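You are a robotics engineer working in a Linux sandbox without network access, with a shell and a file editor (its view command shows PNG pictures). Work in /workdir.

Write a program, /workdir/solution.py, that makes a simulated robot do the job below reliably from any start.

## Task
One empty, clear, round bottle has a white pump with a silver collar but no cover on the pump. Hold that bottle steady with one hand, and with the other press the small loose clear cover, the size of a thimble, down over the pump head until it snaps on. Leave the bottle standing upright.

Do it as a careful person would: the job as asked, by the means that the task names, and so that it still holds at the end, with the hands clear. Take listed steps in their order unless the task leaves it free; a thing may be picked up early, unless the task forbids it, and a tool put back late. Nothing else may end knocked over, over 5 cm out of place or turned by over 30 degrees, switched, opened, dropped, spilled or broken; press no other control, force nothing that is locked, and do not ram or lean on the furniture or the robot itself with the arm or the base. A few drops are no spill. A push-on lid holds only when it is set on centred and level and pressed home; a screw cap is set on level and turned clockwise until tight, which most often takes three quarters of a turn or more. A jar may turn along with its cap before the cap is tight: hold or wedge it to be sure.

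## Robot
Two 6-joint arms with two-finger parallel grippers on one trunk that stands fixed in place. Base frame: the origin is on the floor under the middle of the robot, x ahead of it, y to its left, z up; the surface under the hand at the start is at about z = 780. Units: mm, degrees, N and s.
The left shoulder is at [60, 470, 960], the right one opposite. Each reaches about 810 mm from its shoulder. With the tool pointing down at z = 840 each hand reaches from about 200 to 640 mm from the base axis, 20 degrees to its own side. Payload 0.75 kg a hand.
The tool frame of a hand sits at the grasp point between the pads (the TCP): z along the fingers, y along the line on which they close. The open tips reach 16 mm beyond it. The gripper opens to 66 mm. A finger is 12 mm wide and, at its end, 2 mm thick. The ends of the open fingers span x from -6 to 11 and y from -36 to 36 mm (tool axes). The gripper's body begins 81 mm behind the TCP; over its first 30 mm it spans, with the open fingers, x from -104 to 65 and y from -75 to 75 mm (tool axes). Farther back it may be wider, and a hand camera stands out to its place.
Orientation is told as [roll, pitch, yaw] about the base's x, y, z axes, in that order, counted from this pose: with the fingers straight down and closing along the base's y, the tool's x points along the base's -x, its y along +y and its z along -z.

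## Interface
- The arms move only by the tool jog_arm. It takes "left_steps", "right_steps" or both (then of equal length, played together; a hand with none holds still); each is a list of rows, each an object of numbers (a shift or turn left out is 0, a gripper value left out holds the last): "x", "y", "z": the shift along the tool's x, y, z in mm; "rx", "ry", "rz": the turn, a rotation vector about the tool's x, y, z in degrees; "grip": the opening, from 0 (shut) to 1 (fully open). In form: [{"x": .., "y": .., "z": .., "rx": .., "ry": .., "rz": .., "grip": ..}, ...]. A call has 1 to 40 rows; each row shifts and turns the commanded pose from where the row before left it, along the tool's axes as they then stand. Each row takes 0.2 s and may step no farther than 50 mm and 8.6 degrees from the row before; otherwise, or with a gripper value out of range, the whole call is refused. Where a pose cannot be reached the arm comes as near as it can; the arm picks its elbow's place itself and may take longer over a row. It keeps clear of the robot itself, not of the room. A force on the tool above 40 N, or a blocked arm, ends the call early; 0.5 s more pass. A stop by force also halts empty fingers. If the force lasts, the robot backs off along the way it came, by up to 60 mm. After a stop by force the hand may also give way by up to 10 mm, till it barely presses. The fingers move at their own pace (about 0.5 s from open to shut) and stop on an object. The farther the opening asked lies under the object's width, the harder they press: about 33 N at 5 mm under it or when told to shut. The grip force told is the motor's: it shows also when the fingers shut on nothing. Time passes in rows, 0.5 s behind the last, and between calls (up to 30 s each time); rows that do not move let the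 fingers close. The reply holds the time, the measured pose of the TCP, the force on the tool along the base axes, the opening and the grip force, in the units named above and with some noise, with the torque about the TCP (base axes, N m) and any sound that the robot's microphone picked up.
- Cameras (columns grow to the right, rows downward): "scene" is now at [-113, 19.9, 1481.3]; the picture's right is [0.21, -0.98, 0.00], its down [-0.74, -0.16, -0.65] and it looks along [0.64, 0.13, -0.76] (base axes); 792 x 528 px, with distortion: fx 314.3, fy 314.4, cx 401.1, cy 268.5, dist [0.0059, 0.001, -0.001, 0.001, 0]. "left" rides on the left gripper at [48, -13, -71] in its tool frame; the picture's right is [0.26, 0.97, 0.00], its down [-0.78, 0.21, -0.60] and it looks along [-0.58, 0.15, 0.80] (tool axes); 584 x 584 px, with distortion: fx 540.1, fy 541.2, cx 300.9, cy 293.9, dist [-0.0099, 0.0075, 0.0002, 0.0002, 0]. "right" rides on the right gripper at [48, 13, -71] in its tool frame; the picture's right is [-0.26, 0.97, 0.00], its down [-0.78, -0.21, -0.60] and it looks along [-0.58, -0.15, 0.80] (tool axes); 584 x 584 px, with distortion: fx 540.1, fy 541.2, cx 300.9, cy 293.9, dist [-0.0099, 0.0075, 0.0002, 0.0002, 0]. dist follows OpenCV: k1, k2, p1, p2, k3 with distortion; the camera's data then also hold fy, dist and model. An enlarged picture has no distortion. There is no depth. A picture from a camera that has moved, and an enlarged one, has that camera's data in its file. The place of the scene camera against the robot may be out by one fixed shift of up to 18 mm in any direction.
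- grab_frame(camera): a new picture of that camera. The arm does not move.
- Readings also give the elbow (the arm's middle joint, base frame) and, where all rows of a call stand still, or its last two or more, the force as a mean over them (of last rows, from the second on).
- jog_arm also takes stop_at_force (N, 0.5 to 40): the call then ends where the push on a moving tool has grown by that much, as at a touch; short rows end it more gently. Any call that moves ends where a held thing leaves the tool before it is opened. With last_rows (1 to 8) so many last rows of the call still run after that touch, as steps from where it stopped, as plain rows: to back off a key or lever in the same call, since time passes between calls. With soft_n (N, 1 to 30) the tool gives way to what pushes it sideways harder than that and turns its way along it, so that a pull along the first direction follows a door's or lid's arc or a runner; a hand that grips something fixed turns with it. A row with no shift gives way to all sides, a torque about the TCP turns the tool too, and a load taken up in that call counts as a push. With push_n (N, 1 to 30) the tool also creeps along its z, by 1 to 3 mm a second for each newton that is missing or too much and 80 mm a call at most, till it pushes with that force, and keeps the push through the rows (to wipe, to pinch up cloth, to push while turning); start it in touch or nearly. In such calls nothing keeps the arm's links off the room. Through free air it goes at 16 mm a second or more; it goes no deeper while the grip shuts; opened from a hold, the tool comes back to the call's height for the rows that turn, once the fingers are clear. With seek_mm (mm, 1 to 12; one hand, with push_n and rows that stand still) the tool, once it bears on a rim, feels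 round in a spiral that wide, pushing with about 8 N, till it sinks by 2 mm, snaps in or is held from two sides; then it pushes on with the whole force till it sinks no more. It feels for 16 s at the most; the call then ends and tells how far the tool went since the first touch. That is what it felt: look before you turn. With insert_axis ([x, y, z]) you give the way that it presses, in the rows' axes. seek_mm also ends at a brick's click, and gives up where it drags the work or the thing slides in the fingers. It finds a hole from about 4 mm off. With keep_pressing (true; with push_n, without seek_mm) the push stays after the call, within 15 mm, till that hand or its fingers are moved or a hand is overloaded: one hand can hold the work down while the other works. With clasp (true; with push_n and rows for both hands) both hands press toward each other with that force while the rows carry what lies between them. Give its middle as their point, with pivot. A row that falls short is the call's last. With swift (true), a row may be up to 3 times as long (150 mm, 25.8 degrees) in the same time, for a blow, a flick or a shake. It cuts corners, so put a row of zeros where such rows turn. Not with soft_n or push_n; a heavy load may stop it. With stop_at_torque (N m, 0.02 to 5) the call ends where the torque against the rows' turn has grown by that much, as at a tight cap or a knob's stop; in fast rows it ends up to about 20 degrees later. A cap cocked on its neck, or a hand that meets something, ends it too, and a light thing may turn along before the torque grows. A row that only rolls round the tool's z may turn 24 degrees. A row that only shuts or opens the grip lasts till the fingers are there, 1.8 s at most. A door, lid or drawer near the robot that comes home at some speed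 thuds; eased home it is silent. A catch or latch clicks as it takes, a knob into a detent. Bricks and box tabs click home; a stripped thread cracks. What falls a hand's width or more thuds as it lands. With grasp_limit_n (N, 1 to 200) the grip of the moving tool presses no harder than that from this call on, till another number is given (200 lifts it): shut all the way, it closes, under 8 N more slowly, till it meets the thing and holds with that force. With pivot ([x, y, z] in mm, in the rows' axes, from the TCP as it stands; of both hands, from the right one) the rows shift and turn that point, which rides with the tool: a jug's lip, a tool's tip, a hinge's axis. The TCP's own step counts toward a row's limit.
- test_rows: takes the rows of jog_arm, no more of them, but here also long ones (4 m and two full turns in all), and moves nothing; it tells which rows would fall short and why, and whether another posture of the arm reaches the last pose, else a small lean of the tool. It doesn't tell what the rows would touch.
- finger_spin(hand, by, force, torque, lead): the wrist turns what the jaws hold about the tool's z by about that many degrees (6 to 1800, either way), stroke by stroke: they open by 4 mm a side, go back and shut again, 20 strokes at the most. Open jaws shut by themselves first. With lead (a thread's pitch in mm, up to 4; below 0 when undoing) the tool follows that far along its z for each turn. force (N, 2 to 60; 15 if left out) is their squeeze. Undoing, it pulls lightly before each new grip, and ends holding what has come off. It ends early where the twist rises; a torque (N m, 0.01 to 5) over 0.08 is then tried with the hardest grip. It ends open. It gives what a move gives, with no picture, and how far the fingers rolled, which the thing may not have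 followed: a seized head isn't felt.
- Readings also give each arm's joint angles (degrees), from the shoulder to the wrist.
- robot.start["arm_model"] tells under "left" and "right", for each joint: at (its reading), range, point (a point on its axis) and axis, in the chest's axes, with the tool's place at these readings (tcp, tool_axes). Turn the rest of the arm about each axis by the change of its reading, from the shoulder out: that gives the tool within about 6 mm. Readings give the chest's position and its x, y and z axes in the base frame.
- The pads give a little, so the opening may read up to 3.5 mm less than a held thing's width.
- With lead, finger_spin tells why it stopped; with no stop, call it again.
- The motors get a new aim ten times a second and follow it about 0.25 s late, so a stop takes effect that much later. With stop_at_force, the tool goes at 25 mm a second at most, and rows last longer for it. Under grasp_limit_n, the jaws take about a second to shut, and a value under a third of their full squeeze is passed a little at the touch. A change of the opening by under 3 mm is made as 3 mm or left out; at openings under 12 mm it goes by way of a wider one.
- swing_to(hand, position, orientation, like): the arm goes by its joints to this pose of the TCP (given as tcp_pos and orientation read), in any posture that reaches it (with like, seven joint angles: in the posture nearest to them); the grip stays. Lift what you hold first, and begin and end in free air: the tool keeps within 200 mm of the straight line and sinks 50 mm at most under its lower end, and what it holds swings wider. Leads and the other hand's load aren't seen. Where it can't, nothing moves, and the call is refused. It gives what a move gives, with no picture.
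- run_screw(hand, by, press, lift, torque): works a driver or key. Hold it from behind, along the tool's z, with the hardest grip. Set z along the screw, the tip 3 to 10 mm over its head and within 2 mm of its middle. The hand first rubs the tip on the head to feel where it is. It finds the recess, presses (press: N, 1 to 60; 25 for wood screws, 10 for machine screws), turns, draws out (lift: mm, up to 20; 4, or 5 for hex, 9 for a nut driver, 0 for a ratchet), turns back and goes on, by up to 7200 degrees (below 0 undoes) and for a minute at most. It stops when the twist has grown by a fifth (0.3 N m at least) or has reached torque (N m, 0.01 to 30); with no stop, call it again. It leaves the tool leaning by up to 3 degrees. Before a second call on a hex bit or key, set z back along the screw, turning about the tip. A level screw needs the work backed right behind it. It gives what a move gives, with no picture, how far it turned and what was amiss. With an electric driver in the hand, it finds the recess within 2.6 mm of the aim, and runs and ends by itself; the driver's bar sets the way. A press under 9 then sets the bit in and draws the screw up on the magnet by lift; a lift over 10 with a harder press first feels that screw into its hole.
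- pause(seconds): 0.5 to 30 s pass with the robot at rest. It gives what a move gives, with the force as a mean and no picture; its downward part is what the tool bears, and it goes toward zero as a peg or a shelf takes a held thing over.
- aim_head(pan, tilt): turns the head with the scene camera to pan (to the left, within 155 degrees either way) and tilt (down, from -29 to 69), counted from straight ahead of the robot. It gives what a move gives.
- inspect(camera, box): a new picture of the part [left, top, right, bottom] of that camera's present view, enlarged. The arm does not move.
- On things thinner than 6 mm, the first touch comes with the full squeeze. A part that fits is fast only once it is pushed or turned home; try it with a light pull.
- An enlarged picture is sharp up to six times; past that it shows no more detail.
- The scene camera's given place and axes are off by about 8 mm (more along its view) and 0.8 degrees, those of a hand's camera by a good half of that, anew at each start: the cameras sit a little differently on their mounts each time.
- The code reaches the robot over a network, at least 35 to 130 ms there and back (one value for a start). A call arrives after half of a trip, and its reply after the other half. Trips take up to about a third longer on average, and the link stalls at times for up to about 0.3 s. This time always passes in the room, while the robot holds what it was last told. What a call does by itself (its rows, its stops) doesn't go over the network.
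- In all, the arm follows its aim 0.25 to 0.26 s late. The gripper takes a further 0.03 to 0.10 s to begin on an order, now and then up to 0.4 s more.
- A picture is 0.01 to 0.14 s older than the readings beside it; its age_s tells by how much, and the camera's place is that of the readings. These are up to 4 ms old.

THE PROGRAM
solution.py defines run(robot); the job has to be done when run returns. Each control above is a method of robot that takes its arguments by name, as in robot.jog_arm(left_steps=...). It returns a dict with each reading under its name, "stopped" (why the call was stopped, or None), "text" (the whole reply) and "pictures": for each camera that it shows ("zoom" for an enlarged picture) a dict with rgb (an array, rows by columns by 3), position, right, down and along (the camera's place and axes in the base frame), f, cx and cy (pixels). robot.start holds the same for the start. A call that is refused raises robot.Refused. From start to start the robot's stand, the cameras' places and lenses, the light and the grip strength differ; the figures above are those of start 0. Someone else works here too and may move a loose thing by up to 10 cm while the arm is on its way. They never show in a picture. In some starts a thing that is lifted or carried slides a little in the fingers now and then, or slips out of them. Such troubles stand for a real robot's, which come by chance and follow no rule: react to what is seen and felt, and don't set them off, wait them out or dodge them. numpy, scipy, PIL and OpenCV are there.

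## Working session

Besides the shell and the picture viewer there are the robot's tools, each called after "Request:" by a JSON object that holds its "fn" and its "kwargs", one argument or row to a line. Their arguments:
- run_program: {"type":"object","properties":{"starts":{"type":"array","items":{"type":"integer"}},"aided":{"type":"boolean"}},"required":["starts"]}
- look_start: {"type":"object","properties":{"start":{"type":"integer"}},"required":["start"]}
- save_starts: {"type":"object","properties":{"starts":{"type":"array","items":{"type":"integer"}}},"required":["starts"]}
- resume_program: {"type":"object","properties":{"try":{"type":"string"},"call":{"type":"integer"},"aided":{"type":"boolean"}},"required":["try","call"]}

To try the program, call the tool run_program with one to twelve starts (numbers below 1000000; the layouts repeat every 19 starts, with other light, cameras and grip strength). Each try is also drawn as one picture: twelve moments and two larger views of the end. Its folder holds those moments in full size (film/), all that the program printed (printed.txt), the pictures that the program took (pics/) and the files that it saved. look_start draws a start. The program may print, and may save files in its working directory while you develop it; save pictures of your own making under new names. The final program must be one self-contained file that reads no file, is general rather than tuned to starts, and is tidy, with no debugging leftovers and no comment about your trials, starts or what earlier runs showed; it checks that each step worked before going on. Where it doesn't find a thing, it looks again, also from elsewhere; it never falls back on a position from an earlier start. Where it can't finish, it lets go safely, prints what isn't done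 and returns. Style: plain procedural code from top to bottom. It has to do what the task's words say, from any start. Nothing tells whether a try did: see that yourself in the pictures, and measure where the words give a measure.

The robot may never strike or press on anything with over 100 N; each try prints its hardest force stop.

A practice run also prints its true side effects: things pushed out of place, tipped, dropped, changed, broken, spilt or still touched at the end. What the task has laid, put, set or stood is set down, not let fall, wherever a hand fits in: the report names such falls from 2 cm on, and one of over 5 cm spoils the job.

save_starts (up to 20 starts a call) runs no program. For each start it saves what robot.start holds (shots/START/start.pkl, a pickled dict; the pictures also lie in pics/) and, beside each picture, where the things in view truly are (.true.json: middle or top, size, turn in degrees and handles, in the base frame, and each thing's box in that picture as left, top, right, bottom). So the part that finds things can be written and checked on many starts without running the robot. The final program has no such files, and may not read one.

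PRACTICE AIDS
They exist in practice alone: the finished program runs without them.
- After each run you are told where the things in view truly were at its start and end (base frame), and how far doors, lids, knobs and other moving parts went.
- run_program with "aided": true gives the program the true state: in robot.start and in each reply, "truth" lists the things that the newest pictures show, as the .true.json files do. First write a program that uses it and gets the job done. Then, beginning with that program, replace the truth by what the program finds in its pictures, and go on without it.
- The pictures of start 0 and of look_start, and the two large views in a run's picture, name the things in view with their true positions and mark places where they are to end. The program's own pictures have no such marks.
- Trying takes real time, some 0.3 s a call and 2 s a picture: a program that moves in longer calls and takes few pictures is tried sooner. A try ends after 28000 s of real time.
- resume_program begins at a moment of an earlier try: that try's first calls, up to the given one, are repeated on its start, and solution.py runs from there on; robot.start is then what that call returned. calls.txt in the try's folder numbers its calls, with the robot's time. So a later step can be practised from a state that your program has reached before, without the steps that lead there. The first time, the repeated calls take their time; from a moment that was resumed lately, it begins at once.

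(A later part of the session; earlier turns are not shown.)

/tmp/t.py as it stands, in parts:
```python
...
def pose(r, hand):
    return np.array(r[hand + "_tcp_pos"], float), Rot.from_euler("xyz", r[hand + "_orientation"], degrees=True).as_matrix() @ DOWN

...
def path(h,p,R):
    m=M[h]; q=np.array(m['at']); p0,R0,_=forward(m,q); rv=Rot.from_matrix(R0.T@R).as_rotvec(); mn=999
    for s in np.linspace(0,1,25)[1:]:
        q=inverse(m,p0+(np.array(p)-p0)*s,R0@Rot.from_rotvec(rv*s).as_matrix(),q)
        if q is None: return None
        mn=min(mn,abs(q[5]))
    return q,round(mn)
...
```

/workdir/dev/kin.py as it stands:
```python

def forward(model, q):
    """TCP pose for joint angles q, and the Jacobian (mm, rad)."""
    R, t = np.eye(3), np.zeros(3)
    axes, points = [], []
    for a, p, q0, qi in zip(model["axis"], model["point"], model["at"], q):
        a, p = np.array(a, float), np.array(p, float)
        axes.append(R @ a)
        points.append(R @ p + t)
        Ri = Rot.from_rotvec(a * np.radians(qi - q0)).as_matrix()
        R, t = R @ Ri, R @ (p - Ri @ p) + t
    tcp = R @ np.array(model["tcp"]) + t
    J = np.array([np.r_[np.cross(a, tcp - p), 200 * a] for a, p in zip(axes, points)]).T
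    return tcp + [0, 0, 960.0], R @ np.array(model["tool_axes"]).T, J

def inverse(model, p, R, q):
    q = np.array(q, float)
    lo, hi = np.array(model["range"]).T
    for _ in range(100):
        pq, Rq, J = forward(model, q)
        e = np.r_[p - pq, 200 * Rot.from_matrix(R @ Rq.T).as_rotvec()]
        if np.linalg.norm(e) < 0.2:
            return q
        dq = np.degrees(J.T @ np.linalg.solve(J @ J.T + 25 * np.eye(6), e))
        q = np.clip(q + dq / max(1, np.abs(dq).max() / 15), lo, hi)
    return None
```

```bash
cd /workdir && ls runs/004_start1; cat dev/base.py dev/kin.py > /tmp/t.py; cat >> /tmp/t.py <<'EOF'
W=np.full((2*3*150,6*220,3),255,np.uint8)
for si,s in enumerate((1,2,3)):
    M,log=pickle.load(open(f'runs/004_start{s}/log.pkl','rb'))
    for hi,h in enumerate(('right','left')):
        L=[l for l in log if l[0]==h]
        L=L[:54] if h=='right' else L[1:]
        lag=[]
        for _,p,R,r in L:
            qm=np.array(r[h+'_joint angles'])
            qc=inverse(M[h],p,R,qm); q2=inverse(M[h],*pose(r,h),qm)
            lag.append(qc-q2)
        lag=np.array(lag)
        print(s,h,'max',lag.max(0).round(2),'min',lag.min(0).round(2), 'q2-qm',(q2-qm).round(2))
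        for ji,j in enumerate((0,1,3,4,5,6)):
            y0=(hi*3+si)*150+75;x0=ji*220
            cv2.line(W,(x0,y0),(x0+215,y0),(200,200,200))
            for d in (-.5,.5,1,-1): cv2.line(W,(x0,int(y0-d*55)),(x0+215,int(y0-d*55)),(235,235,235))
            cv2.polylines(W,[np.c_[x0+np.arange(len(lag))*4,y0-lag[:,j]*55].astype(np.int32)],False,(200,0,0))
            cv2.putText(W,f'{h[0]}{s} j{j}',(x0,y0-60),0,0.4,(0,0,0))
cv2.imwrite('/tmp/m.png',W)
EOF
python3 /tmp/t.py
```

```text
calls.txt
film
film.png
log.pkl
pics
printed.txt
solution.py
1 right max [0.28 0.7  0.   0.64 0.27 0.27 0.95] min [-0.28 -1.45  0.   -0.44 -0.92 -0.79 -0.47] q2-qm [ 0.06  0.05  0.   -0.04 -0.12 -0.01  0.14]
1 left max [0.33 0.75 0.   0.65 0.3  0.97 0.81] min [-0.28 -1.48  0.   -0.57 -0.65 -0.23 -0.51] q2-qm [-0.02  0.03  0.   -0.05 -0.08 -0.07 -0.02]
2 right max [0.36 0.66 0.   0.81 0.97 0.33 0.95] min [-0.25 -1.64  0.   -0.42 -1.03 -0.84 -1.01] q2-qm [ 0.03 -0.08  0.   -0.06  0.    0.08  0.02]
2 left max [0.34 1.36 0.   0.65 0.39 0.8  0.59] min [-0.33 -1.11  0.   -1.05 -0.63 -0.31 -0.52] q2-qm [-0.07  0.01  0.   -0.02 -0.08  0.    0.05]
3 right max [0.23 0.55 0.   0.8  0.83 0.17 1.11] min [-0.54 -1.67  0.   -0.39 -1.31 -1.22 -1.33] q2-qm [-0.08 -0.03  0.    0.01  0.11 -0.07 -0.2 ]
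3 left max [0.31 0.83 0.   0.67 0.59 0.66 0.24] min [-0.41 -1.39  0.   -0.84 -0.69 -0.33 -0.59] q2-qm [-0.03  0.07  0.   -0.07 -0.07  0.01  0.09]
```

View /tmp/m.png

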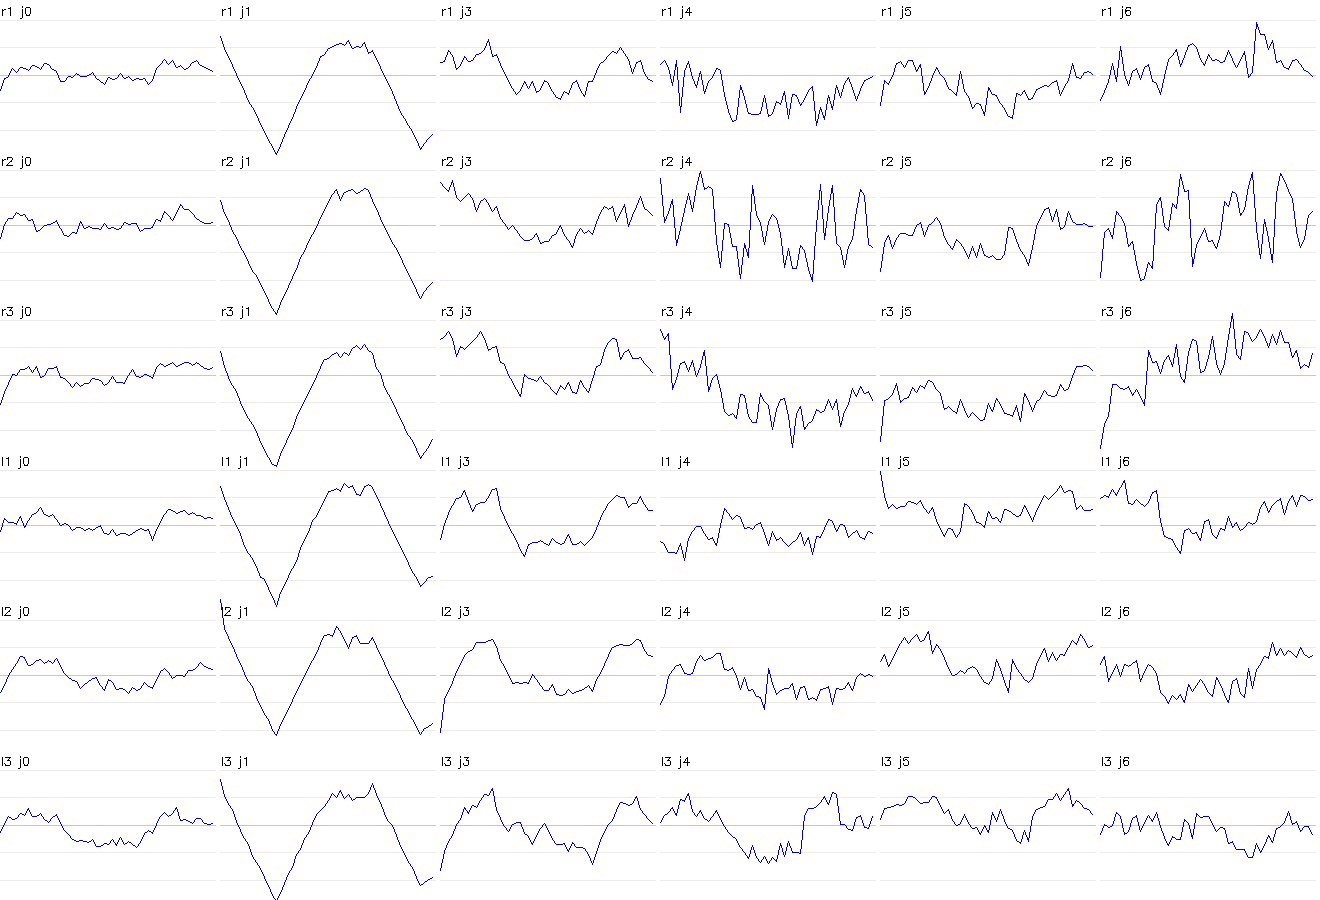

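```bash
cd /workdir && cat > dev/vis.py <<'EOF'

def unit(v):
    v = np.asarray(v, float)
    return v / np.linalg.norm(v, axis=-1, keepdims=True)


def project(pic, points):
    """Pixels of base-frame points."""
    d = np.asarray(points, float) - pic["position"]
    depth = np.maximum(d @ pic["along"], 1.0)
    x, y = d @ pic["right"] / depth, d @ pic["down"] / depth
    k1, k2, p1, p2 = pic.get("dist", np.zeros(5))[:4]
    rr = np.minimum(x * x + y * y, 4.0)
    gain = 1 + k1 * rr + k2 * rr * rr
    x, y = x * gain + 2 * p1 * x * y + p2 * (rr + 2 * x * x), y * gain + p1 * (rr + 2 * y * y) + 2 * p2 * x * y
    return np.stack([pic["cx"] + pic["f"] * x, pic["cy"] + pic.get("fy", pic["f"]) * y], -1)


def ray(pic, pixel):
    """Base-frame direction of a pixel."""
    u, v = pixel
    for _ in range(3):
        d = pic["along"] + pic["right"] * (u - pic["cx"]) / pic["f"] + pic["down"] * (v - pic["cy"]) / pic["f"]
        u, v = np.array([u, v]) + pixel - project(pic, pic["position"] + 100 * d)
    return unit(d)


def outline(shape, origin, axis, eye):
    """Points, tangents, outward directions and part numbers on the outline of a round thing seen from eye."""
    to_eye = eye - origin
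    height = to_eye @ axis
    reach = np.linalg.norm(to_eye - height * axis)
    front = (to_eye - height * axis) / reach
    side = np.cross(axis, front)
    points, tangents, outward, parts = [], [], [], []
    for number, (kind, *size) in enumerate(shape):
        if kind == "wall":
            r0, h0, r1, h1, count = size
            s = np.tile(np.linspace(0, 1, count), 2)
            r, h = r0 + (r1 - r0) * s, h0 + (h1 - h0) * s
            turn = np.arccos(np.minimum(r / reach, 1.0)) * np.repeat([-1, 1], count)
            radial = np.outer(np.cos(turn), front) + np.outer(np.sin(turn), side)
            p = origin + np.outer(h, axis) + r[:, None] * radial
            t, out = (h1 - h0) * axis + (r1 - r0) * radial, radial
        else:
            r, h, fillet, facing, count = size
            far = {"near": False, "far": True, "end": (height - h) * facing > 0}[kind]
            turn = np.linspace(-1.2, 1.2, count) + (np.pi if far else 0.0)
            radial = np.outer(np.cos(turn), front) + np.outer(np.sin(turn), side)
            p = origin + (h - facing * fillet) * axis + (r - fillet) * radial
            t = np.cross(axis, radial)
            out = unit(np.cross(t, p - eye))
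            out *= np.sign(out @ axis * facing + 1e-9)[:, None]
            p = p + fillet * out
        points.append(p)
        tangents.append(t)
        outward.append(out)
        parts.append(np.full(len(p), number))
    return np.vstack(points), unit(np.vstack(tangents)), np.vstack(outward), np.concatenate(parts)


def outline_pixels(pic, shape, origin, axis):
    """The outline's pixels, their outward normals and part numbers."""
    points, tangents, outward, parts = outline(shape, origin, axis, pic["position"])
    px = project(pic, points)
    t = unit(project(pic, points + 0.05 * tangents) - px + 1e-12)
    normals = np.stack([t[:, 1], -t[:, 0]], -1)
    normals *= np.where(np.sum(normals * (project(pic, points + 0.05 * outward) - px), -1) < 0, -1, 1)[:, None]
    return px, normals, parts


def profiles(image, px, normals, span, width=2):
    """Picture values across each outline point, in half pixels from -span (inside) to span (outside)."""
    steps = np.arange(-span, span + 0.25, 0.5)
    total = 0.0
    for slide in range(-width, width + 1):
        at = px[:, None] + normals[:, None] * steps[None, :, None] + slide * normals[:, None, ::-1] * [-1, 1]
        at = at.astype(np.float32)
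        total = total + cv2.remap(image, at[..., 0], at[..., 1], cv2.INTER_LINEAR, borderMode=cv2.BORDER_REPLICATE)
    return steps, total / (2 * width + 1)
EOF
cat > dev/tools.py <<'EOF'
import json, glob, os
from PIL import Image
def load(path):
    pic = json.load(open(path[:-4] + ".json"))
    pic = {k: (np.array(v, float) if isinstance(v, list) else v) for k, v in pic.items()}
    pic["rgb"] = np.array(Image.open(path).convert("RGB"))
    return pic
def draw(pic, pts_list, scale=2, margin=25, size=None):
    allp = np.vstack([p for p, c in pts_list])
    H, W = pic["rgb"].shape[:2]
    x0, y0 = np.maximum(allp.min(0) - margin, 0).astype(int); x1, y1 = np.minimum(allp.max(0) + margin, [W, H]).astype(int)
    if x1 - x0 < 10 or y1 - y0 < 10: x0, y0, x1, y1 = 0, 0, W, H
    if size: scale = size / max(x1 - x0, y1 - y0)
    im = cv2.resize(np.ascontiguousarray(pic["rgb"][y0:y1, x0:x1]), None, fx=scale, fy=scale, interpolation=cv2.INTER_CUBIC)
    for pts, col in pts_list:
        for p in pts:
            c = ((p - [x0, y0] + 0.5) * scale - 0.5) * 16
            cv2.circle(im, (int(c[0]), int(c[1])), 16, col, -1, cv2.LINE_AA, 4)
    return im
def sheet(ims, out="/tmp/m.png", cols=4, labels=None):
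    w = max(i.shape[1] for i in ims); h = max(i.shape[0] for i in ims)
    S = np.zeros((h * ((len(ims) + cols - 1) // cols), w * cols, 3), np.uint8)
    for k, im in enumerate(ims):
        y, x = k // cols * h, k % cols * w
        S[y:y + im.shape[0], x:x + im.shape[1]] = im
        if labels: cv2.putText(S, str(labels[k]), (x + 2, y + 12), 0, 0.4, (255, 255, 0), 1, cv2.LINE_AA)
    Image.fromarray(S).save(out)
EOF
python3 - <<'EOF'
from PIL import Image
a=Image.open('/workdir/runs/003_start0/pics/010_right.png').crop((240,90,460,350)).resize((660,780),Image.BICUBIC)
b=Image.open('/workdir/runs/002_start0/pics/013_right.png').crop((240,120,460,380)).resize((660,780),Image.BICUBIC)
W=Image.new('RGB',(1320,780));W.paste(a,(0,0));W.paste(b,(660,0));W.save('/tmp/m.png')
EOF
```

```text
(no output)
```

View /tmp/m.png

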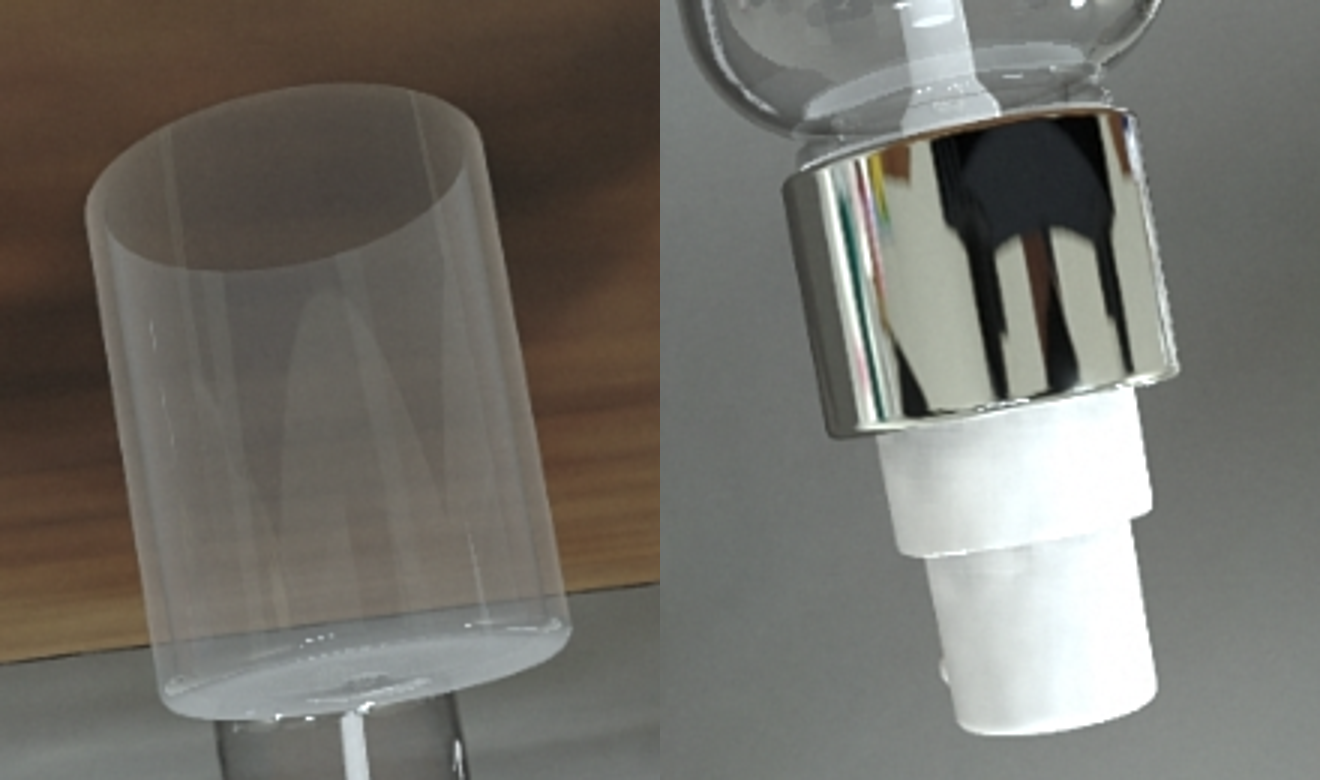

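```bash
cd /workdir && cat > dev/fit.py <<'EOF'

def edge_field(rgb, blur, floor):
    """Edge direction (as a doubled angle) times a strength that levels off above floor."""
    soft = cv2.GaussianBlur(rgb.astype(np.float32), (0, 0), blur)
    gx, gy = cv2.Sobel(soft, -1, 1, 0) / 8, cv2.Sobel(soft, -1, 0, 1) / 8
    xx, xy, yy = (gx * gx).sum(-1), (gx * gy).sum(-1), (gy * gy).sum(-1)
    norm = xx + yy + floor * floor
    return (xx - yy) / norm, 2 * xy / norm


def match(field, px, normals, reach):
    """Mean edge agreement of an outline for every pixel shift up to reach."""
    size = 2 * reach + 1
    total = np.zeros((size, size), np.float32)
    rows, cols = field[0].shape
    for (u, v), (nu, nv) in zip(np.round(px).astype(int) - reach, normals):
        u0, v0, u1, v1 = max(u, 0), max(v, 0), min(u + size, cols), min(v + size, rows)
        if u1 > u0 and v1 > v0:
            total[v0 - v:v1 - v, u0 - u:u1 - u] += (nu * nu - nv * nv) * field[0][v0:v1, u0:u1] + 2 * nu * nv * field[1][v0:v1, u0:u1]
    return total / len(px)


def search(pic, shape, origin, axis, reach_mm, blur=1.5):
    """Best place of the outline within reach_mm of origin."""
    field = edge_field(pic["rgb"], blur, 2.0)
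    distance = np.linalg.norm(origin - pic["position"])
    reach = int(reach_mm * pic["f"] / distance)
    best = (-1.0, origin)
    for scale in np.exp(np.arange(-1, 1.001, 0.03 * distance / reach_mm) * reach_mm / distance):
        place = pic["position"] + (origin - pic["position"]) * scale
        px, normals, _ = outline_pixels(pic, shape, place, axis)
        score = match(field, px, normals, reach)
        v, u = np.unravel_index(score.argmax(), score.shape)
        if score[v, u] > best[0]:
            sight = ray(pic, project(pic, place) + [u - reach, v - reach])
            best = (score[v, u], pic["position"] + sight * ((place - pic["position"]) @ pic["along"]) / (sight @ pic["along"]))
    return best


def find_edges(image, px, normals, span):
    """Offset along each normal to the nearest clear edge, and that edge's weight."""
    steps, values = profiles(image, px, normals, span + 1.5)
    slope = np.linalg.norm(values[:, 2:] - values[:, :-2], axis=-1)
    steps = steps[1:-1]
    peak = (slope[:, 1:-1] >= slope[:, :-2]) & (slope[:, 1:-1] > slope[:, 2:])
    merit = peak * np.sqrt(slope[:, 1:-1]) * np.exp(-0.5 * (steps[1:-1] / (0.7 * span)) ** 2)
    k, i = merit.argmax(1) + 1, np.arange(len(px))
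    a, b, c = slope[i, k - 1], slope[i, k], slope[i, k + 1]
    offset = steps[k] + 0.25 * (a - c) / np.minimum(a - 2 * b + c, -1e-6)
    rows, cols = image.shape[:2]
    seen = (px.min(1) > 3) & (px[:, 0] < cols - 4) & (px[:, 1] < rows - 4) & (merit.max(1) > 0)
    return np.where(seen, offset, 0.0), seen * b * b / (b * b + 9.0)


def refine(pics, shape, origin, axis, lean_sigma=3.0, spans=(6, 5, 4, 3, 3, 2, 2, 2)):
    """Fit place and axis to the edges. Returns them with the share of the outline that lies on an edge."""
    images = [cv2.GaussianBlur(pic["rgb"].astype(np.float32), (0, 0), 0.8) for pic in pics]
    across = np.linalg.svd(axis[None])[2][1:]
    state = np.r_[origin, 0.0, 0.0]

    def pixels(pic, s):
        return outline_pixels(pic, shape, s[:3], unit(axis + np.radians(s[3:]) @ across))

    for span in spans:
        J, offsets, weights = [], [], []
        for pic, image in zip(pics, images):
            px, normals, _ = pixels(pic, state)
            offset, weight = find_edges(image, px, normals, span)
            J.append(np.stack([np.sum((pixels(pic, state + 0.02 * e)[0] - px) * normals, 1) / 0.02 for e in np.eye(5)], 1))
            offsets.append(offset)
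            weights.append(weight)
        J, offsets, weights = np.clip(np.vstack(J), -50, 50), np.concatenate(offsets), np.concatenate(weights)
        prior = np.diag([1e-2, 1e-2, 1e-2] + [4.0 / lean_sigma ** 2] * 2)
        step = np.zeros(5)
        for _ in range(5):
            w = weights / (1 + ((offsets - J @ step) / (0.25 * span)) ** 2)
            step = np.linalg.solve(J.T @ (J * w[:, None]) + prior, J.T @ (w * offsets) - prior @ np.r_[0, 0, 0, state[3:]])
        state = state + step
    quality = np.sum(weights * (np.abs(offsets - J @ step) < 0.8)) / len(weights)
    return state[:3], unit(axis + np.radians(state[3:]) @ across), quality
EOF
cat dev/base.py dev/kin.py dev/vis.py dev/fit.py dev/tools.py > dev/lib.py
cat > /tmp/t.py <<'EOF'
import sys; sys.path.insert(0,'/workdir/dev')
from lib import *
UP=np.array([0,0,1.0])
def pump(d):
    rh,rn,rc,hn,hc,hb,f=d
    return [("wall",rh,-1.5,rh,hn+2.5,12),("end",rh,0,f,1,14),("wall",rn,hn-1,rn,hc+2,8),("wall",rc,hc-1,rc,hb+1,12),("near",rn,hn,0.3,1,8),("near",rc,hc,0.4,1,8),("end",rc,hb,0.4,-1,8)]
d=[7.7,9.7,13.3,-14,-24,-44,1.0]
items=[(p,np.array([550,-70,933.])) for p in ['runs/002_start0/pics/%s.png'%n for n in ('005_right','009_right','013_right','028_left','031_left')]+['runs/003_start0/pics/%s.png'%n for n in ('003_right','080_left','082_left','085_left','087_left')]]
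for s,b in ((1,(500,-20)),(2,(500,-70)),(3,(550,-70))):
    items+=[(p,np.array([*b,933.])) for p in (sorted(glob.glob(f'runs/004_start{s}/pics/*left.png'))[1],sorted(glob.glob(f'runs/004_start{s}/pics/*right.png'))[1])]
ims=[];out=[]
for p,o in items:
    pic=load(p)
    sc,o1=search(pic,pump(d),o,UP,20)
    o2,a,q=refine([pic],pump(d),o1,UP,10)
    print(p[5:],'%.2f'%sc,(o2-o).round(1),np.degrees(a[:2]).round(1),'%.2f'%q)
    ims.append(draw(pic,[(outline_pixels(pic,pump(d),o2,a)[0],(255,0,0))],size=330)); out.append((p,o2,a))
sheet(ims,cols=4); pickle.dump(out,open('/tmp/pumpfits.pkl','wb'))
EOF
python3 /tmp/t.py
```

```text
002_start0/pics/005_right.png 0.54 [-7.2  3.3  7.6] [4.9 1.6] 0.43
002_start0/pics/009_right.png 0.51 [-8.6  4.6  7.8] [ 2.7 -0.2] 0.53
002_start0/pics/013_right.png 0.78 [-7.5  3.1  9.4] [ 0. -2.] 0.87
002_start0/pics/028_left.png 0.79 [ 4.9 -0.8  0.5] [-2.  -1.6] 0.86
002_start0/pics/031_left.png 0.76 [ 3.5 -0.4 -0.2] [ 0.7 -2.1] 0.84
003_start0/pics/003_right.png 0.80 [-5.1  2.  10.7] [-4.4 -1.3] 0.83
003_start0/pics/080_left.png 0.71 [4.1 0.9 0.3] [ 0.8 -2.7] 0.74
003_start0/pics/082_left.png 0.73 [ 3.3 -0.5 -0.7] [ 0.6 -2.1] 0.77
003_start0/pics/085_left.png 0.72 [ 5.8 -1.9  2.5] [-0.8 -2.1] 0.75
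003_start0/pics/087_left.png 0.60 [ 8.5 -3.3  8. ] [-1.2 -0.4] 0.45
004_start1/pics/073_left.png 0.72 [-12.6  -0.8 -15. ] [ 2.4 -2.4] 0.82
004_start1/pics/002_right.png 0.83 [0.3 3.7 0.1] [2.6 2.5] 0.84
004_start2/pics/072_left.png 0.73 [  4.1 -18.4   9.2] [-0.9 -1.3] 0.70
004_start2/pics/002_right.png 0.75 [-1.2 12.6  7.3] [-1.6  2.3] 0.80
004_start3/pics/072_left.png 0.73 [ -9.5   3.9 -13.9] [ 2.8 -0.9] 0.81
004_start3/pics/002_right.png 0.80 [-5.5  2.5 12.1] [-0.3  2.3] 0.88
```

View /tmp/m.png

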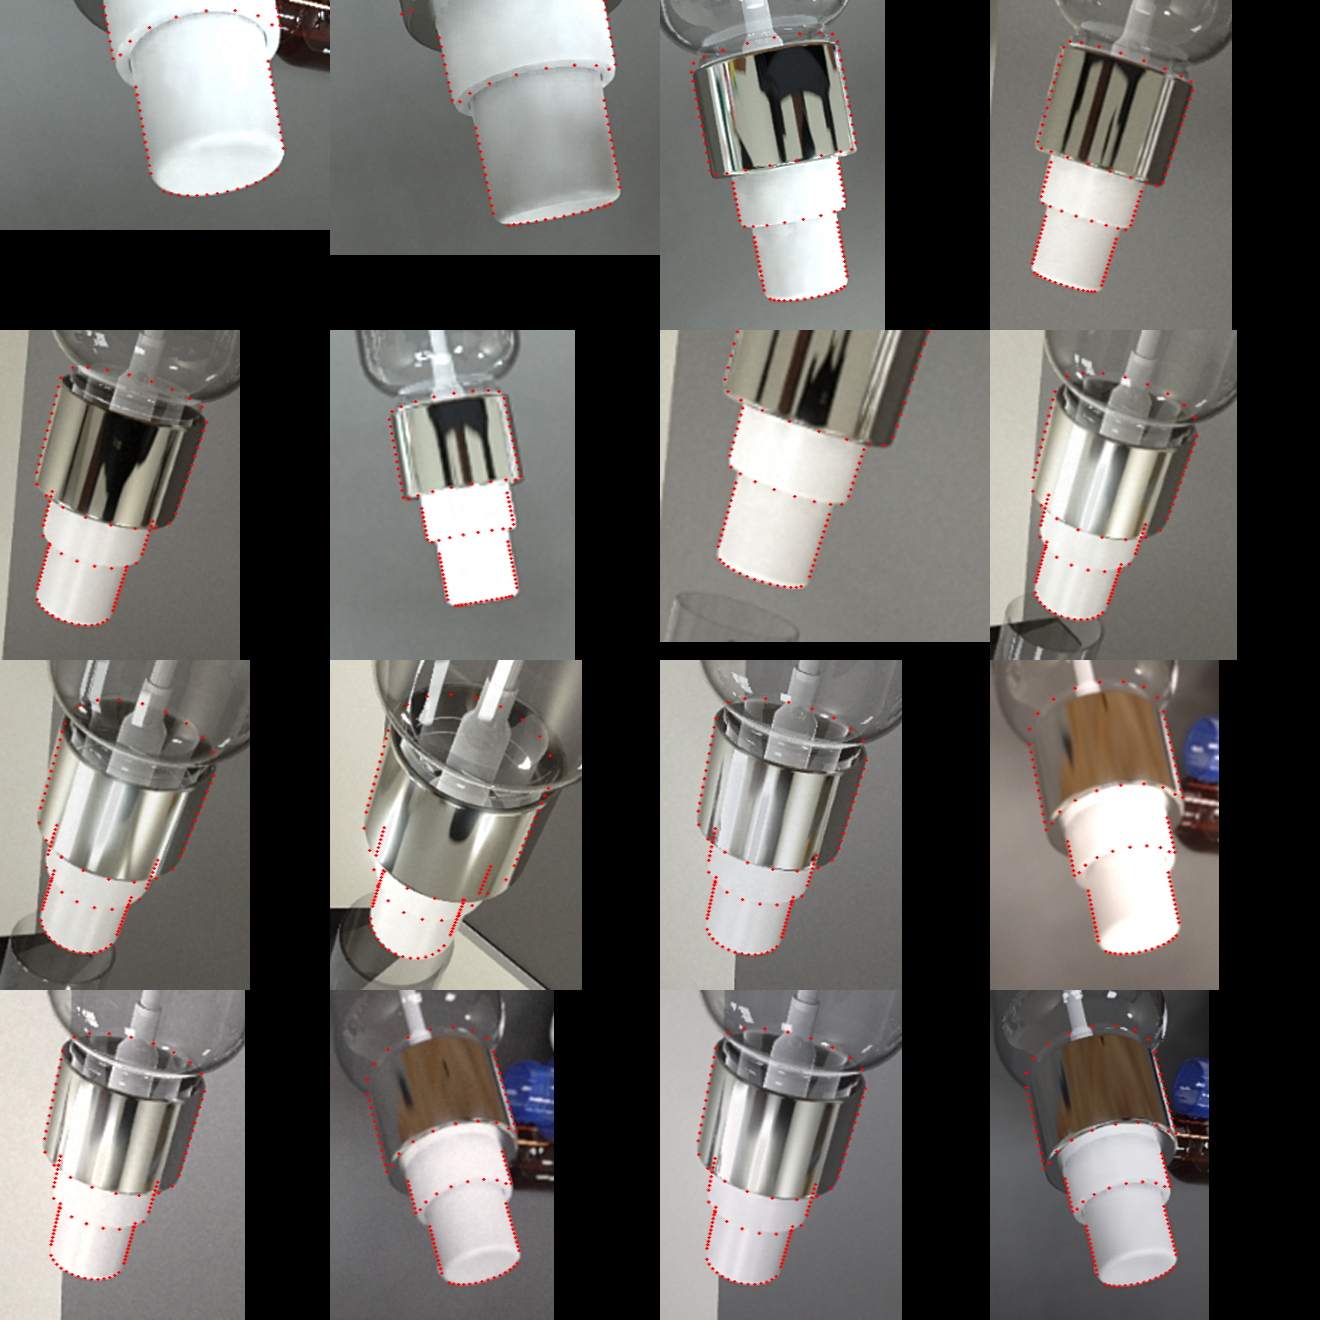

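```bash
cd /workdir && cat > /tmp/t.py <<'EOF'
import sys; sys.path.insert(0,'/workdir/dev')
from lib import *
ims=[]
for i in range(12):
    im=np.array(Image.open(f'shots/{i}/pics/000_right.png').convert('RGB'))
    im=(255*(im/255.)**0.7).astype(np.uint8)
    ims.append(cv2.resize(im,(330,330),interpolation=cv2.INTER_AREA))
sheet(ims,cols=4,labels=range(12))
for i in range(19):
    s=pickle.load(open(f'shots/{i}/start.pkl','rb'))
    p,R=pose(s,'right'); c=s['pictures']['right']
    if i<4: print((R.T@(c['position']-p)).round(1),(R.T@c['along']).round(3),(R.T@c['right']).round(3),c['f'],c['fy'],c['cx'],c['cy'],c['dist'])
EOF
python3 /tmp/t.py
```

```text
[ 49.4  13.4 -71.1] [-0.577 -0.153  0.802] [-0.255  0.967  0.001] 540.1 541.2 300.9 293.9 [-0.0099  0.0075  0.0002  0.0002  0.    ]
[ 48.6  13.6 -70.8] [-0.575 -0.152  0.804] [-0.255  0.967  0.001] 540.1 541.2 300.9 293.9 [-0.0099  0.0075  0.0002  0.0002  0.    ]
[ 47.   12.9 -71.1] [-0.576 -0.152  0.803] [-0.255  0.967 -0.   ] 540.1 541.2 300.9 293.9 [-0.0099  0.0075  0.0002  0.0002  0.    ]
[ 47.9  14.6 -71.2] [-0.578 -0.153  0.802] [-0.255  0.967  0.001] 540.1 541.2 300.9 293.9 [-0.0099  0.0075  0.0002  0.0002  0.    ]
```

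View /tmp/m.png

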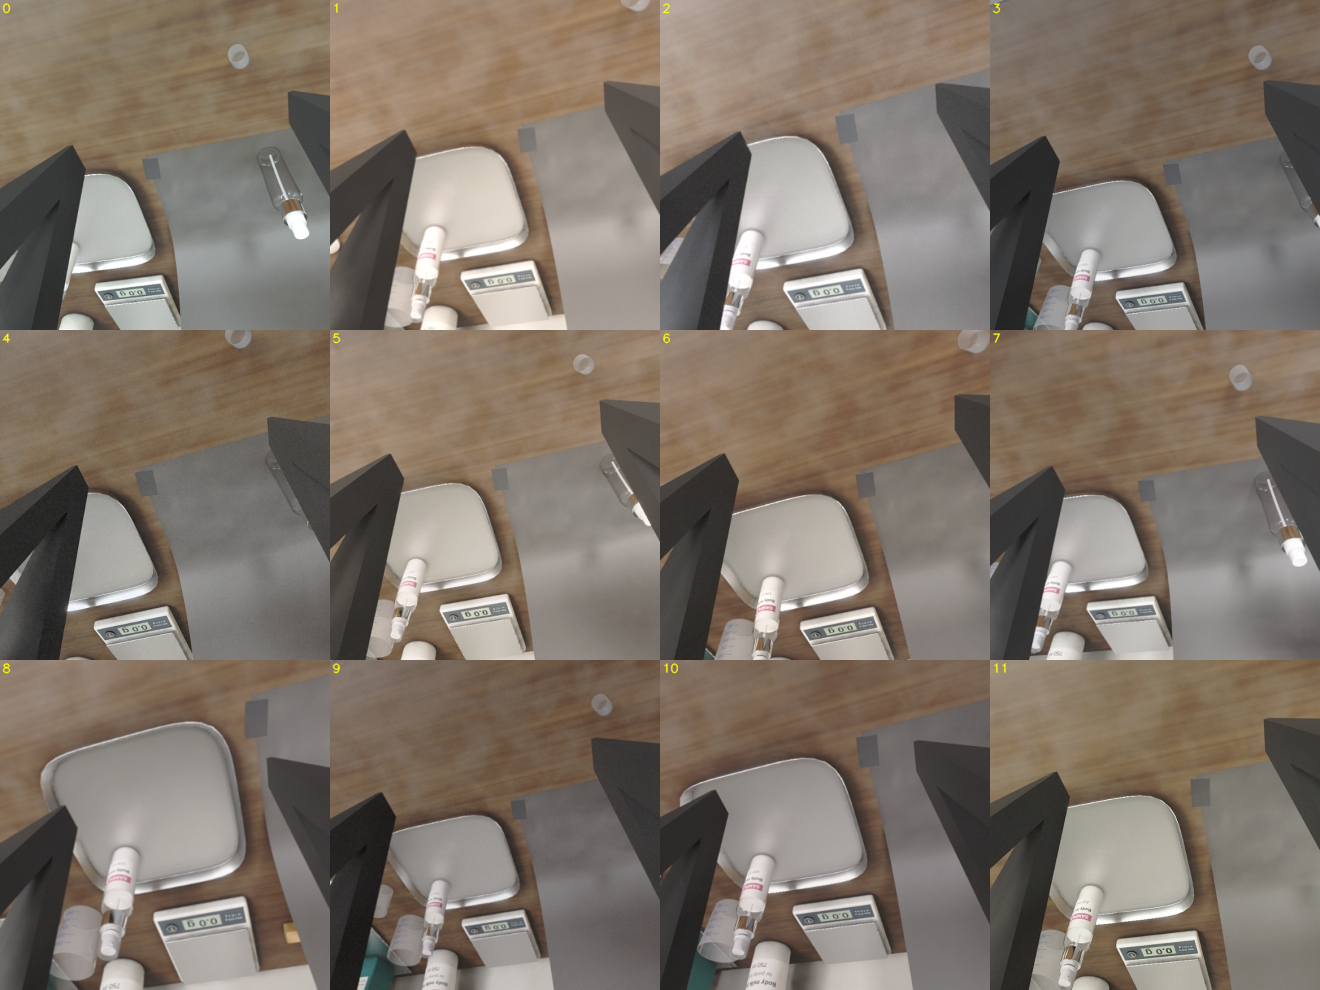

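```bash
cd /workdir && python3 - <<'EOF'
import re
s=open('dev/vis.py').read()
a=s.index('def outline(shape'); b=s.index('def profiles')
new='''def round_outline(shape, origin, axis, eye):
    """Points and tangents on the visible outline of a round thing seen from eye."""
    height = (eye - origin) @ axis
    reach = np.linalg.norm(eye - origin - height * axis)
    front = (eye - origin - height * axis) / reach
    side = np.cross(axis, front)
    points, tangents = [], []
    for r0, h0, r1, h1, count in shape["walls"]:
        s = np.tile(np.linspace(0, 1, count), 2)
        r, h = r0 + (r1 - r0) * s, h0 + (h1 - h0) * s
        turn = np.arccos(np.minimum(r / reach, 1.0)) * np.repeat([-1, 1], count)
        radial = np.outer(np.cos(turn), front) + np.outer(np.sin(turn), side)
        points.append(origin + np.outer(h, axis) + r[:, None] * radial)
        tangents.append((h1 - h0) * axis + (r1 - r0) * radial)
    for half, r, h, fillet, facing, count in shape["rims"]:
        far = half == "far" or (half == "end" and (height - h) * facing > 0)
        turn = np.linspace(-1.2, 1.2, count) + (np.pi if far else 0.0)
        radial = np.outer(np.cos(turn), front) + np.outer(np.sin(turn), side)
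        core = origin + (h - facing * fillet) * axis + (r - fillet) * radial
        tangent = np.cross(axis, radial)
        outward = unit(np.cross(tangent, core - eye))
        points.append(core + fillet * outward * np.sign(outward @ axis * facing)[:, None])
        tangents.append(tangent)
    points, tangents = np.vstack(points), np.vstack(tangents)
    seen = np.ones(len(points), bool)
    sight = points[:, None] - origin + np.linspace(0.0, 0.25, 12)[None, :, None] * (eye - points)[:, None]
    level = sight @ axis
    radius = np.linalg.norm(sight - level[..., None] * axis, axis=-1)
    for r, h0, h1 in shape["solids"]:
        seen &= ~np.any((radius < r - 0.4) & (level > h0 + 0.2) & (level < h1 - 0.2), 1)
    return points, unit(tangents), seen


def outline_pixels(pic, shape, origin, axis):
    """The outline's pixels, their normals and which of them can be seen."""
    if "wire" in shape:
        points, tangents = shape["wire"]
        points, seen = origin + points, np.ones(len(points), bool)
    else:
        points, tangents, seen = round_outline(shape, origin, axis, pic["position"])
    px = project(pic, points)
    t = unit(project(pic, points + 0.05 * tangents) - px + 1e-12)
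    return px, np.stack([t[:, 1], -t[:, 0]], -1), seen


'''
open('dev/vis.py','w').write(s[:a]+new+s[b:])
s=open('dev/fit.py').read()
s=s.replace('''        px, normals, _ = outline_pixels(pic, shape, place, axis)
        score = match(field, px, normals, reach)''','''        px, normals, seen = outline_pixels(pic, shape, place, axis)
        score = match(field, px[seen], normals[seen], reach)''')
s=s.replace('''            px, normals, _ = pixels(pic, state)
            offset, weight = find_edges(image, px, normals, span)
            J.append(np.stack([np.sum((pixels(pic, state + 0.02 * e)[0] - px) * normals, 1) / 0.02 for e in np.eye(5)], 1))
''','''            px, normals, seen = pixels(pic, state)
            offset, weight = find_edges(image, px[seen], normals[seen], span)
            J.append(np.stack([np.sum((pixels(pic, state + 0.02 * e)[0] - px) * normals, 1)[seen] / 0.02 for e in np.eye(5)], 1))
''')
open('dev/fit.py','w').write(s)
EOF
cat dev/base.py dev/kin.py dev/vis.py dev/fit.py dev/tools.py > dev/lib.py
cat > /tmp/t.py <<'EOF'
import sys; sys.path.insert(0,'/workdir/dev')
from lib import *
s=pickle.load(open('shots/0/start.pkl','rb'))
for h,pts in (('right',[((128,257),-33),((152,300),-33),((100,584),-33),((510,162),33),((511,217),33),((584,352),33)]),('left',[((144,132),-33),((140,184),-33),((0,462),-33),((493,222),33),((470,264),33),((536,584),33)])):
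    p,R=pose(s,h); c=s['pictures'][h]; e=R.T@(c['position']-p)
    for px,y in pts:
        d=R.T@ray(c,np.array(px,float)); print(h,px,(e+d*(y-e[1])/d[1]).round(1))
a=Image.open('runs/002_start0/pics/005_right.png').point(lambda v:min(255,v*2.2))
W=Image.new('RGB',(1200,600)); W.paste(a.crop((60,230,180,350)).resize((600,600),Image.BICUBIC),(0,0)); W.paste(a.crop((464,140,584,260)).resize((600,600),Image.BICUBIC),(600,0)); W.resize((900,450)).save('/tmp/m.png')
EOF
python3 /tmp/t.py
```

```text
right (128, 257) [  3.7 -33.   16.1]
right (152, 300) [ -7.3 -33.   16.4]
right (100, 584) [-17.5 -33.  -35.2]
right (510, 162) [14.3 33.  -2.7]
right (511, 217) [ 5.5 33.  -2.2]
right (584, 352) [  2.6  33.  -27.6]
left (144, 132) [  3.  -33.   33.6]
left (140, 184) [ -9.  -33.   34.6]
left (0, 462) [-12.9 -33.  -32.5]
left (493, 222) [10.7 33.  14.2]
left (470, 264) [ 1.2 33.  14.4]
left (536, 584) [-10.9  33.  -39.4]
```

View /tmp/m.png

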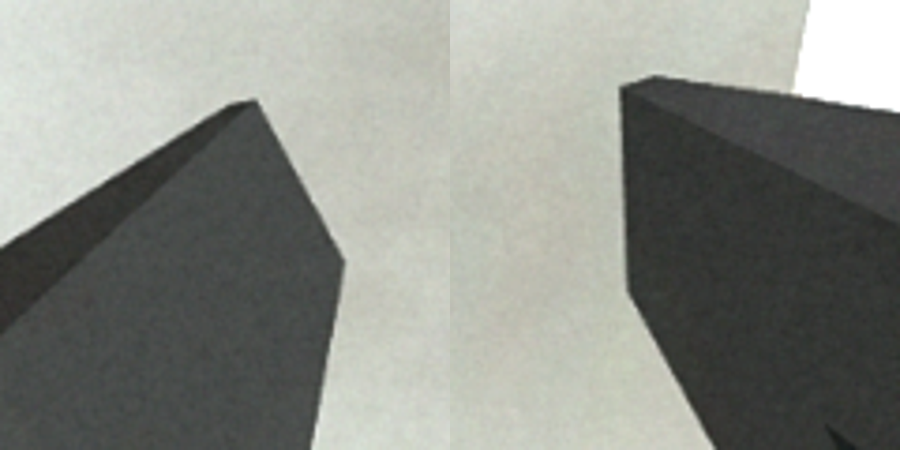

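Request:
{"fn": "save_starts", "kwargs": {
  "starts": [19,20,21,22,23,24,25,26,27,28,29,30,31,32,33,34,35,36,37,38]
}}

```text
shots/19: start.pkl, pics/000_scene.true.json, pics/000_right.true.json, pics/000_left.true.json
shots/20: start.pkl, pics/000_scene.true.json, pics/000_right.true.json, pics/000_left.true.json
shots/21: start.pkl, pics/000_scene.true.json, pics/000_right.true.json, pics/000_left.true.json
shots/22: start.pkl, pics/000_scene.true.json, pics/000_right.true.json, pics/000_left.true.json
shots/23: start.pkl, pics/000_scene.true.json, pics/000_right.true.json, pics/000_left.true.json
shots/24: start.pkl, pics/000_scene.true.json, pics/000_right.true.json, pics/000_left.true.json
shots/25: start.pkl, pics/000_scene.true.json, pics/000_right.true.json, pics/000_left.true.json
shots/26: start.pkl, pics/000_scene.true.json, pics/000_right.true.json, pics/000_left.true.json
shots/27: start.pkl, pics/000_scene.true.json, pics/000_right.true.json, pics/000_left.true.json
shots/28: start.pkl, pics/000_scene.true.json, pics/000_right.true.json, pics/000_left.true.json
shots/29: start.pkl, pics/000_scene.true.json, pics/000_right.true.json, pics/000_left.true.json
shots/30: start.pkl, pics/000_scene.true.json, pics/000_right.true.json, pics/000_left.true.json
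shots/31: start.pkl, pics/000_scene.true.json, pics/000_right.true.json, pics/000_left.true.json
shots/32: start.pkl, pics/000_scene.true.json, pics/000_right.true.json, pics/000_left.true.json
shots/33: start.pkl, pics/000_scene.true.json, pics/000_right.true.json, pics/000_left.true.json
shots/34: start.pkl, pics/000_scene.true.json, pics/000_right.true.json, pics/000_left.true.json
shots/35: start.pkl, pics/000_scene.true.json, pics/000_right.true.json, pics/000_left.true.json
shots/36: start.pkl, pics/000_scene.true.json, pics/000_right.true.json, pics/000_left.true.json
shots/37: start.pkl, pics/000_scene.true.json, pics/000_right.true.json, pics/000_left.true.json
shots/38: start.pkl, pics/000_scene.true.json, pics/000_right.true.json, pics/000_left.true.json
```

```bash
cd /workdir && cat > /tmp/t.py <<'EOF'
import sys; sys.path.insert(0,'/workdir/dev')
from lib import *
from scipy.optimize import least_squares
def fingers(d,R):
    x0,x1,zt,s,ox,oy,yo=d
    segs=[((x0+0.8,33,zt),(x1-0.8,33,zt),12),((x0-s*1.5,33,zt-1.5),(x0-s*22,33,zt-22),14),((x1+ox*1.5,yo+oy*1.5,zt-1.5),(x1+ox*12,yo+oy*12,zt-12),10)]
    P=[];T=[]
    for a,b,n in segs:
        for sg in (1,-1):
            p=np.linspace(a,b,n)*[1,sg,1]; P.append(p); T.append(np.tile(unit(p[-1]-p[0]),(n,1)))
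    return {"wire":(np.vstack(P)@R.T,np.vstack(T)@R.T)}
d=np.array([-5,6,16,0.15,0.2,0.45,35.])
data=[]
for i in range(39):
    s=pickle.load(open(f'shots/{i}/start.pkl','rb'))
    for h in ('right','left'):
        data.append([s['pictures'][h],*pose(s,h),None,h])
for it in range(4):
    obs=[]
    for D in data:
        pic,p,R,o,h=D
        sh=fingers(d,R)
        if it<2: sc,o=search(pic,sh,p,R[:,2],12,blur=2.0)
        o,_,q=refine([pic],sh,o,R[:,2])
        D[3]=o
        px,n,_=outline_pixels(pic,sh,o,None)
        off,w=find_edges(cv2.GaussianBlur(pic['rgb'].astype(np.float32),(0,0),0.8),px,n,6 if it<2 else 2)
        obs.append((px+n*off[:,None],n,np.sqrt(w),q))
    sh0=np.array([D[2].T@(D[3]-D[1]) for D in data])
    print(it,d.round(3),'q',np.percentile([o[3] for o in obs],[0,10,50]).round(2),'mean',sh0[::2].mean(0).round(2),sh0[1::2].mean(0).round(2),'std',sh0.std(0).round(2))
    def res(x):
        dd=x[:7]; out=[]; S=x[7:].reshape(-1,3)
        base=fingers(dd,np.eye(3))['wire'][0]
        for D,o,s in zip(data,obs,S):
            px=project(D[0],D[1]+(base+s)@D[2].T)
            out.append(np.sum((px-o[0])*o[1],1)*o[2])
        return np.r_[np.concatenate(out),S.mean(0)*100]
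    x=least_squares(res,np.r_[d,sh0.ravel()],loss='soft_l1',f_scale=0.5,max_nfev=6).x
    d=x[:7]
    for D,s in zip(data,x[7:].reshape(-1,3)): D[3]=D[1]+D[2]@s
print(d.round(3)); S=x[7:].reshape(-1,3); print(np.abs(S).max(0))
idx=np.argsort([o[3] for o in obs])[:6]
sheet([draw(data[i][0],[(outline_pixels(data[i][0],fingers(d,data[i][2]),data[i][3],None)[0],(255,0,0))],size=440) for i in idx],cols=3,labels=[(i//2,round(obs[i][3],2)) for i in idx])
EOF
time python3 /tmp/t.py
```

```text
0 [-5.    6.   16.    0.15  0.2   0.45 35.  ] q [0.41 0.49 0.56] mean [ 1.59  1.   -0.19] [ 2.9  -0.14 -0.42] std [4.28 2.86 4.53]
1 [-4.067  5.976 16.106  0.193  0.202  0.425 34.936] q [0.35 0.55 0.69] mean [ 1.49  0.84 -0.17] [ 2.77 -0.02 -0.22] std [4.24 2.79 4.61]
2 [-1.362  8.556 15.761  0.199  0.2    0.434 34.945] q [0.34 0.55 0.69] mean [-1.14  0.81  0.25] [0.13 0.02 0.24] std [4.23 2.8  4.61]
3 [-1.813  8.147 15.909  0.21   0.199  0.435 34.643] q [0.38 0.58 0.69] mean [-0.63  0.8   0.11] [0.64 0.03 0.1 ] std [4.21 2.79 4.59]
[-1.788  8.198 15.887  0.213  0.197  0.442 34.518]
[ 9.41136262  8.12644829 12.79209215]
real	0m29.871s
user	0m31.036s
sys	0m1.661s
```

View /tmp/m.png

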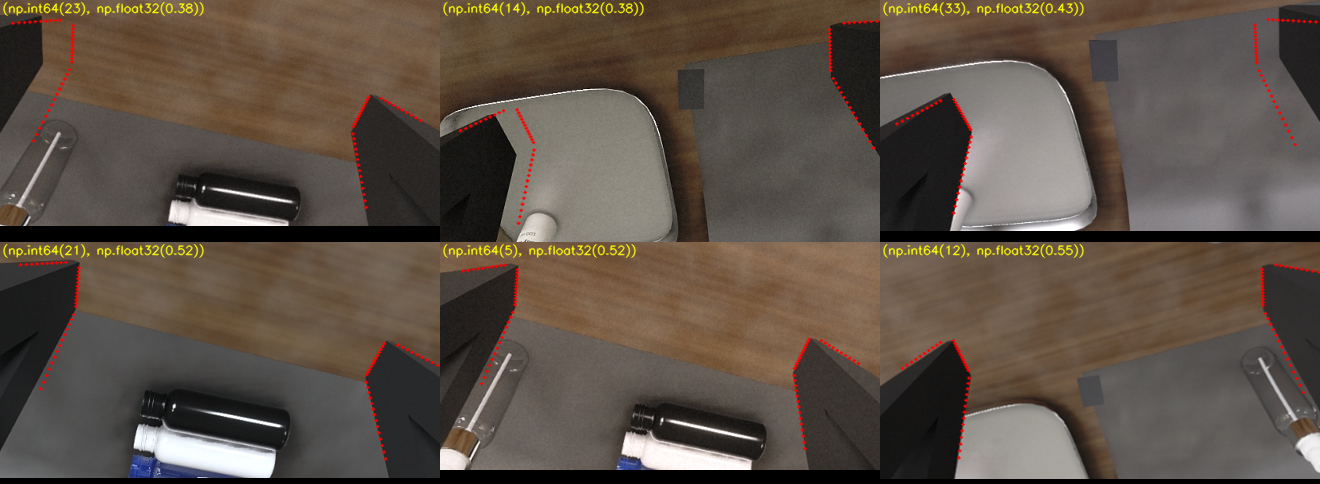

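```bash
cd /workdir && sed -i 's/d=np.array(\[-5,6,16,0.15,0.2,0.45,35.\])/d=np.array([-1.8,8.2,16,0.213,0.2,0.7,35.])/; s/R\[:,2\],12,blur=2.0/R[:,2],20,blur=2.0/; s/6 if it<2 else 2/[16,10,5,3,2][it]/; s/range(4):/range(5):/; s/f_scale=0.5/f_scale=[8,4,1,.5,.5][it]/' /tmp/t.py && time python3 /tmp/t.py; cp /tmp/t.py dev/calib_fingers.py
```

```text
0 [-1.8    8.2   16.     0.213  0.2    0.7   35.   ] q [0.45 0.54 0.6 ] mean [-0.66  0.75 -0.22] [ 0.58 -0.04 -0.22] std [4.33 2.89 4.89]
1 [-1.726  8.298 16.095  0.184  0.189  0.432 34.489] q [0.4  0.49 0.65] mean [-0.68  0.81 -0.29] [ 0.64 -0.08 -0.25] std [4.44 2.91 4.9 ]
2 [-1.734  8.271 15.488  0.183  0.201  0.434 34.717] q [0.45 0.52 0.66] mean [-0.7   0.85  0.2 ] [ 0.57 -0.1   0.26] std [4.39 2.93 4.91]
3 [-1.701  8.201 15.472  0.196  0.198  0.438 34.955] q [0.45 0.54 0.69] mean [-0.68  0.83  0.23] [ 0.55 -0.07  0.35] std [4.39 2.92 4.88]
4 [-1.787  8.058 15.625  0.207  0.201  0.429 35.047] q [0.49 0.56 0.69] mean [-0.55  0.81  0.09] [ 0.69 -0.06  0.2 ] std [4.38 2.91 4.87]
[-1.763  8.186 15.602  0.213  0.2    0.432 34.641]
[11.28540952  8.12710835 13.08711978]
real	0m50.378s
user	0m53.134s
sys	0m1.534s
```

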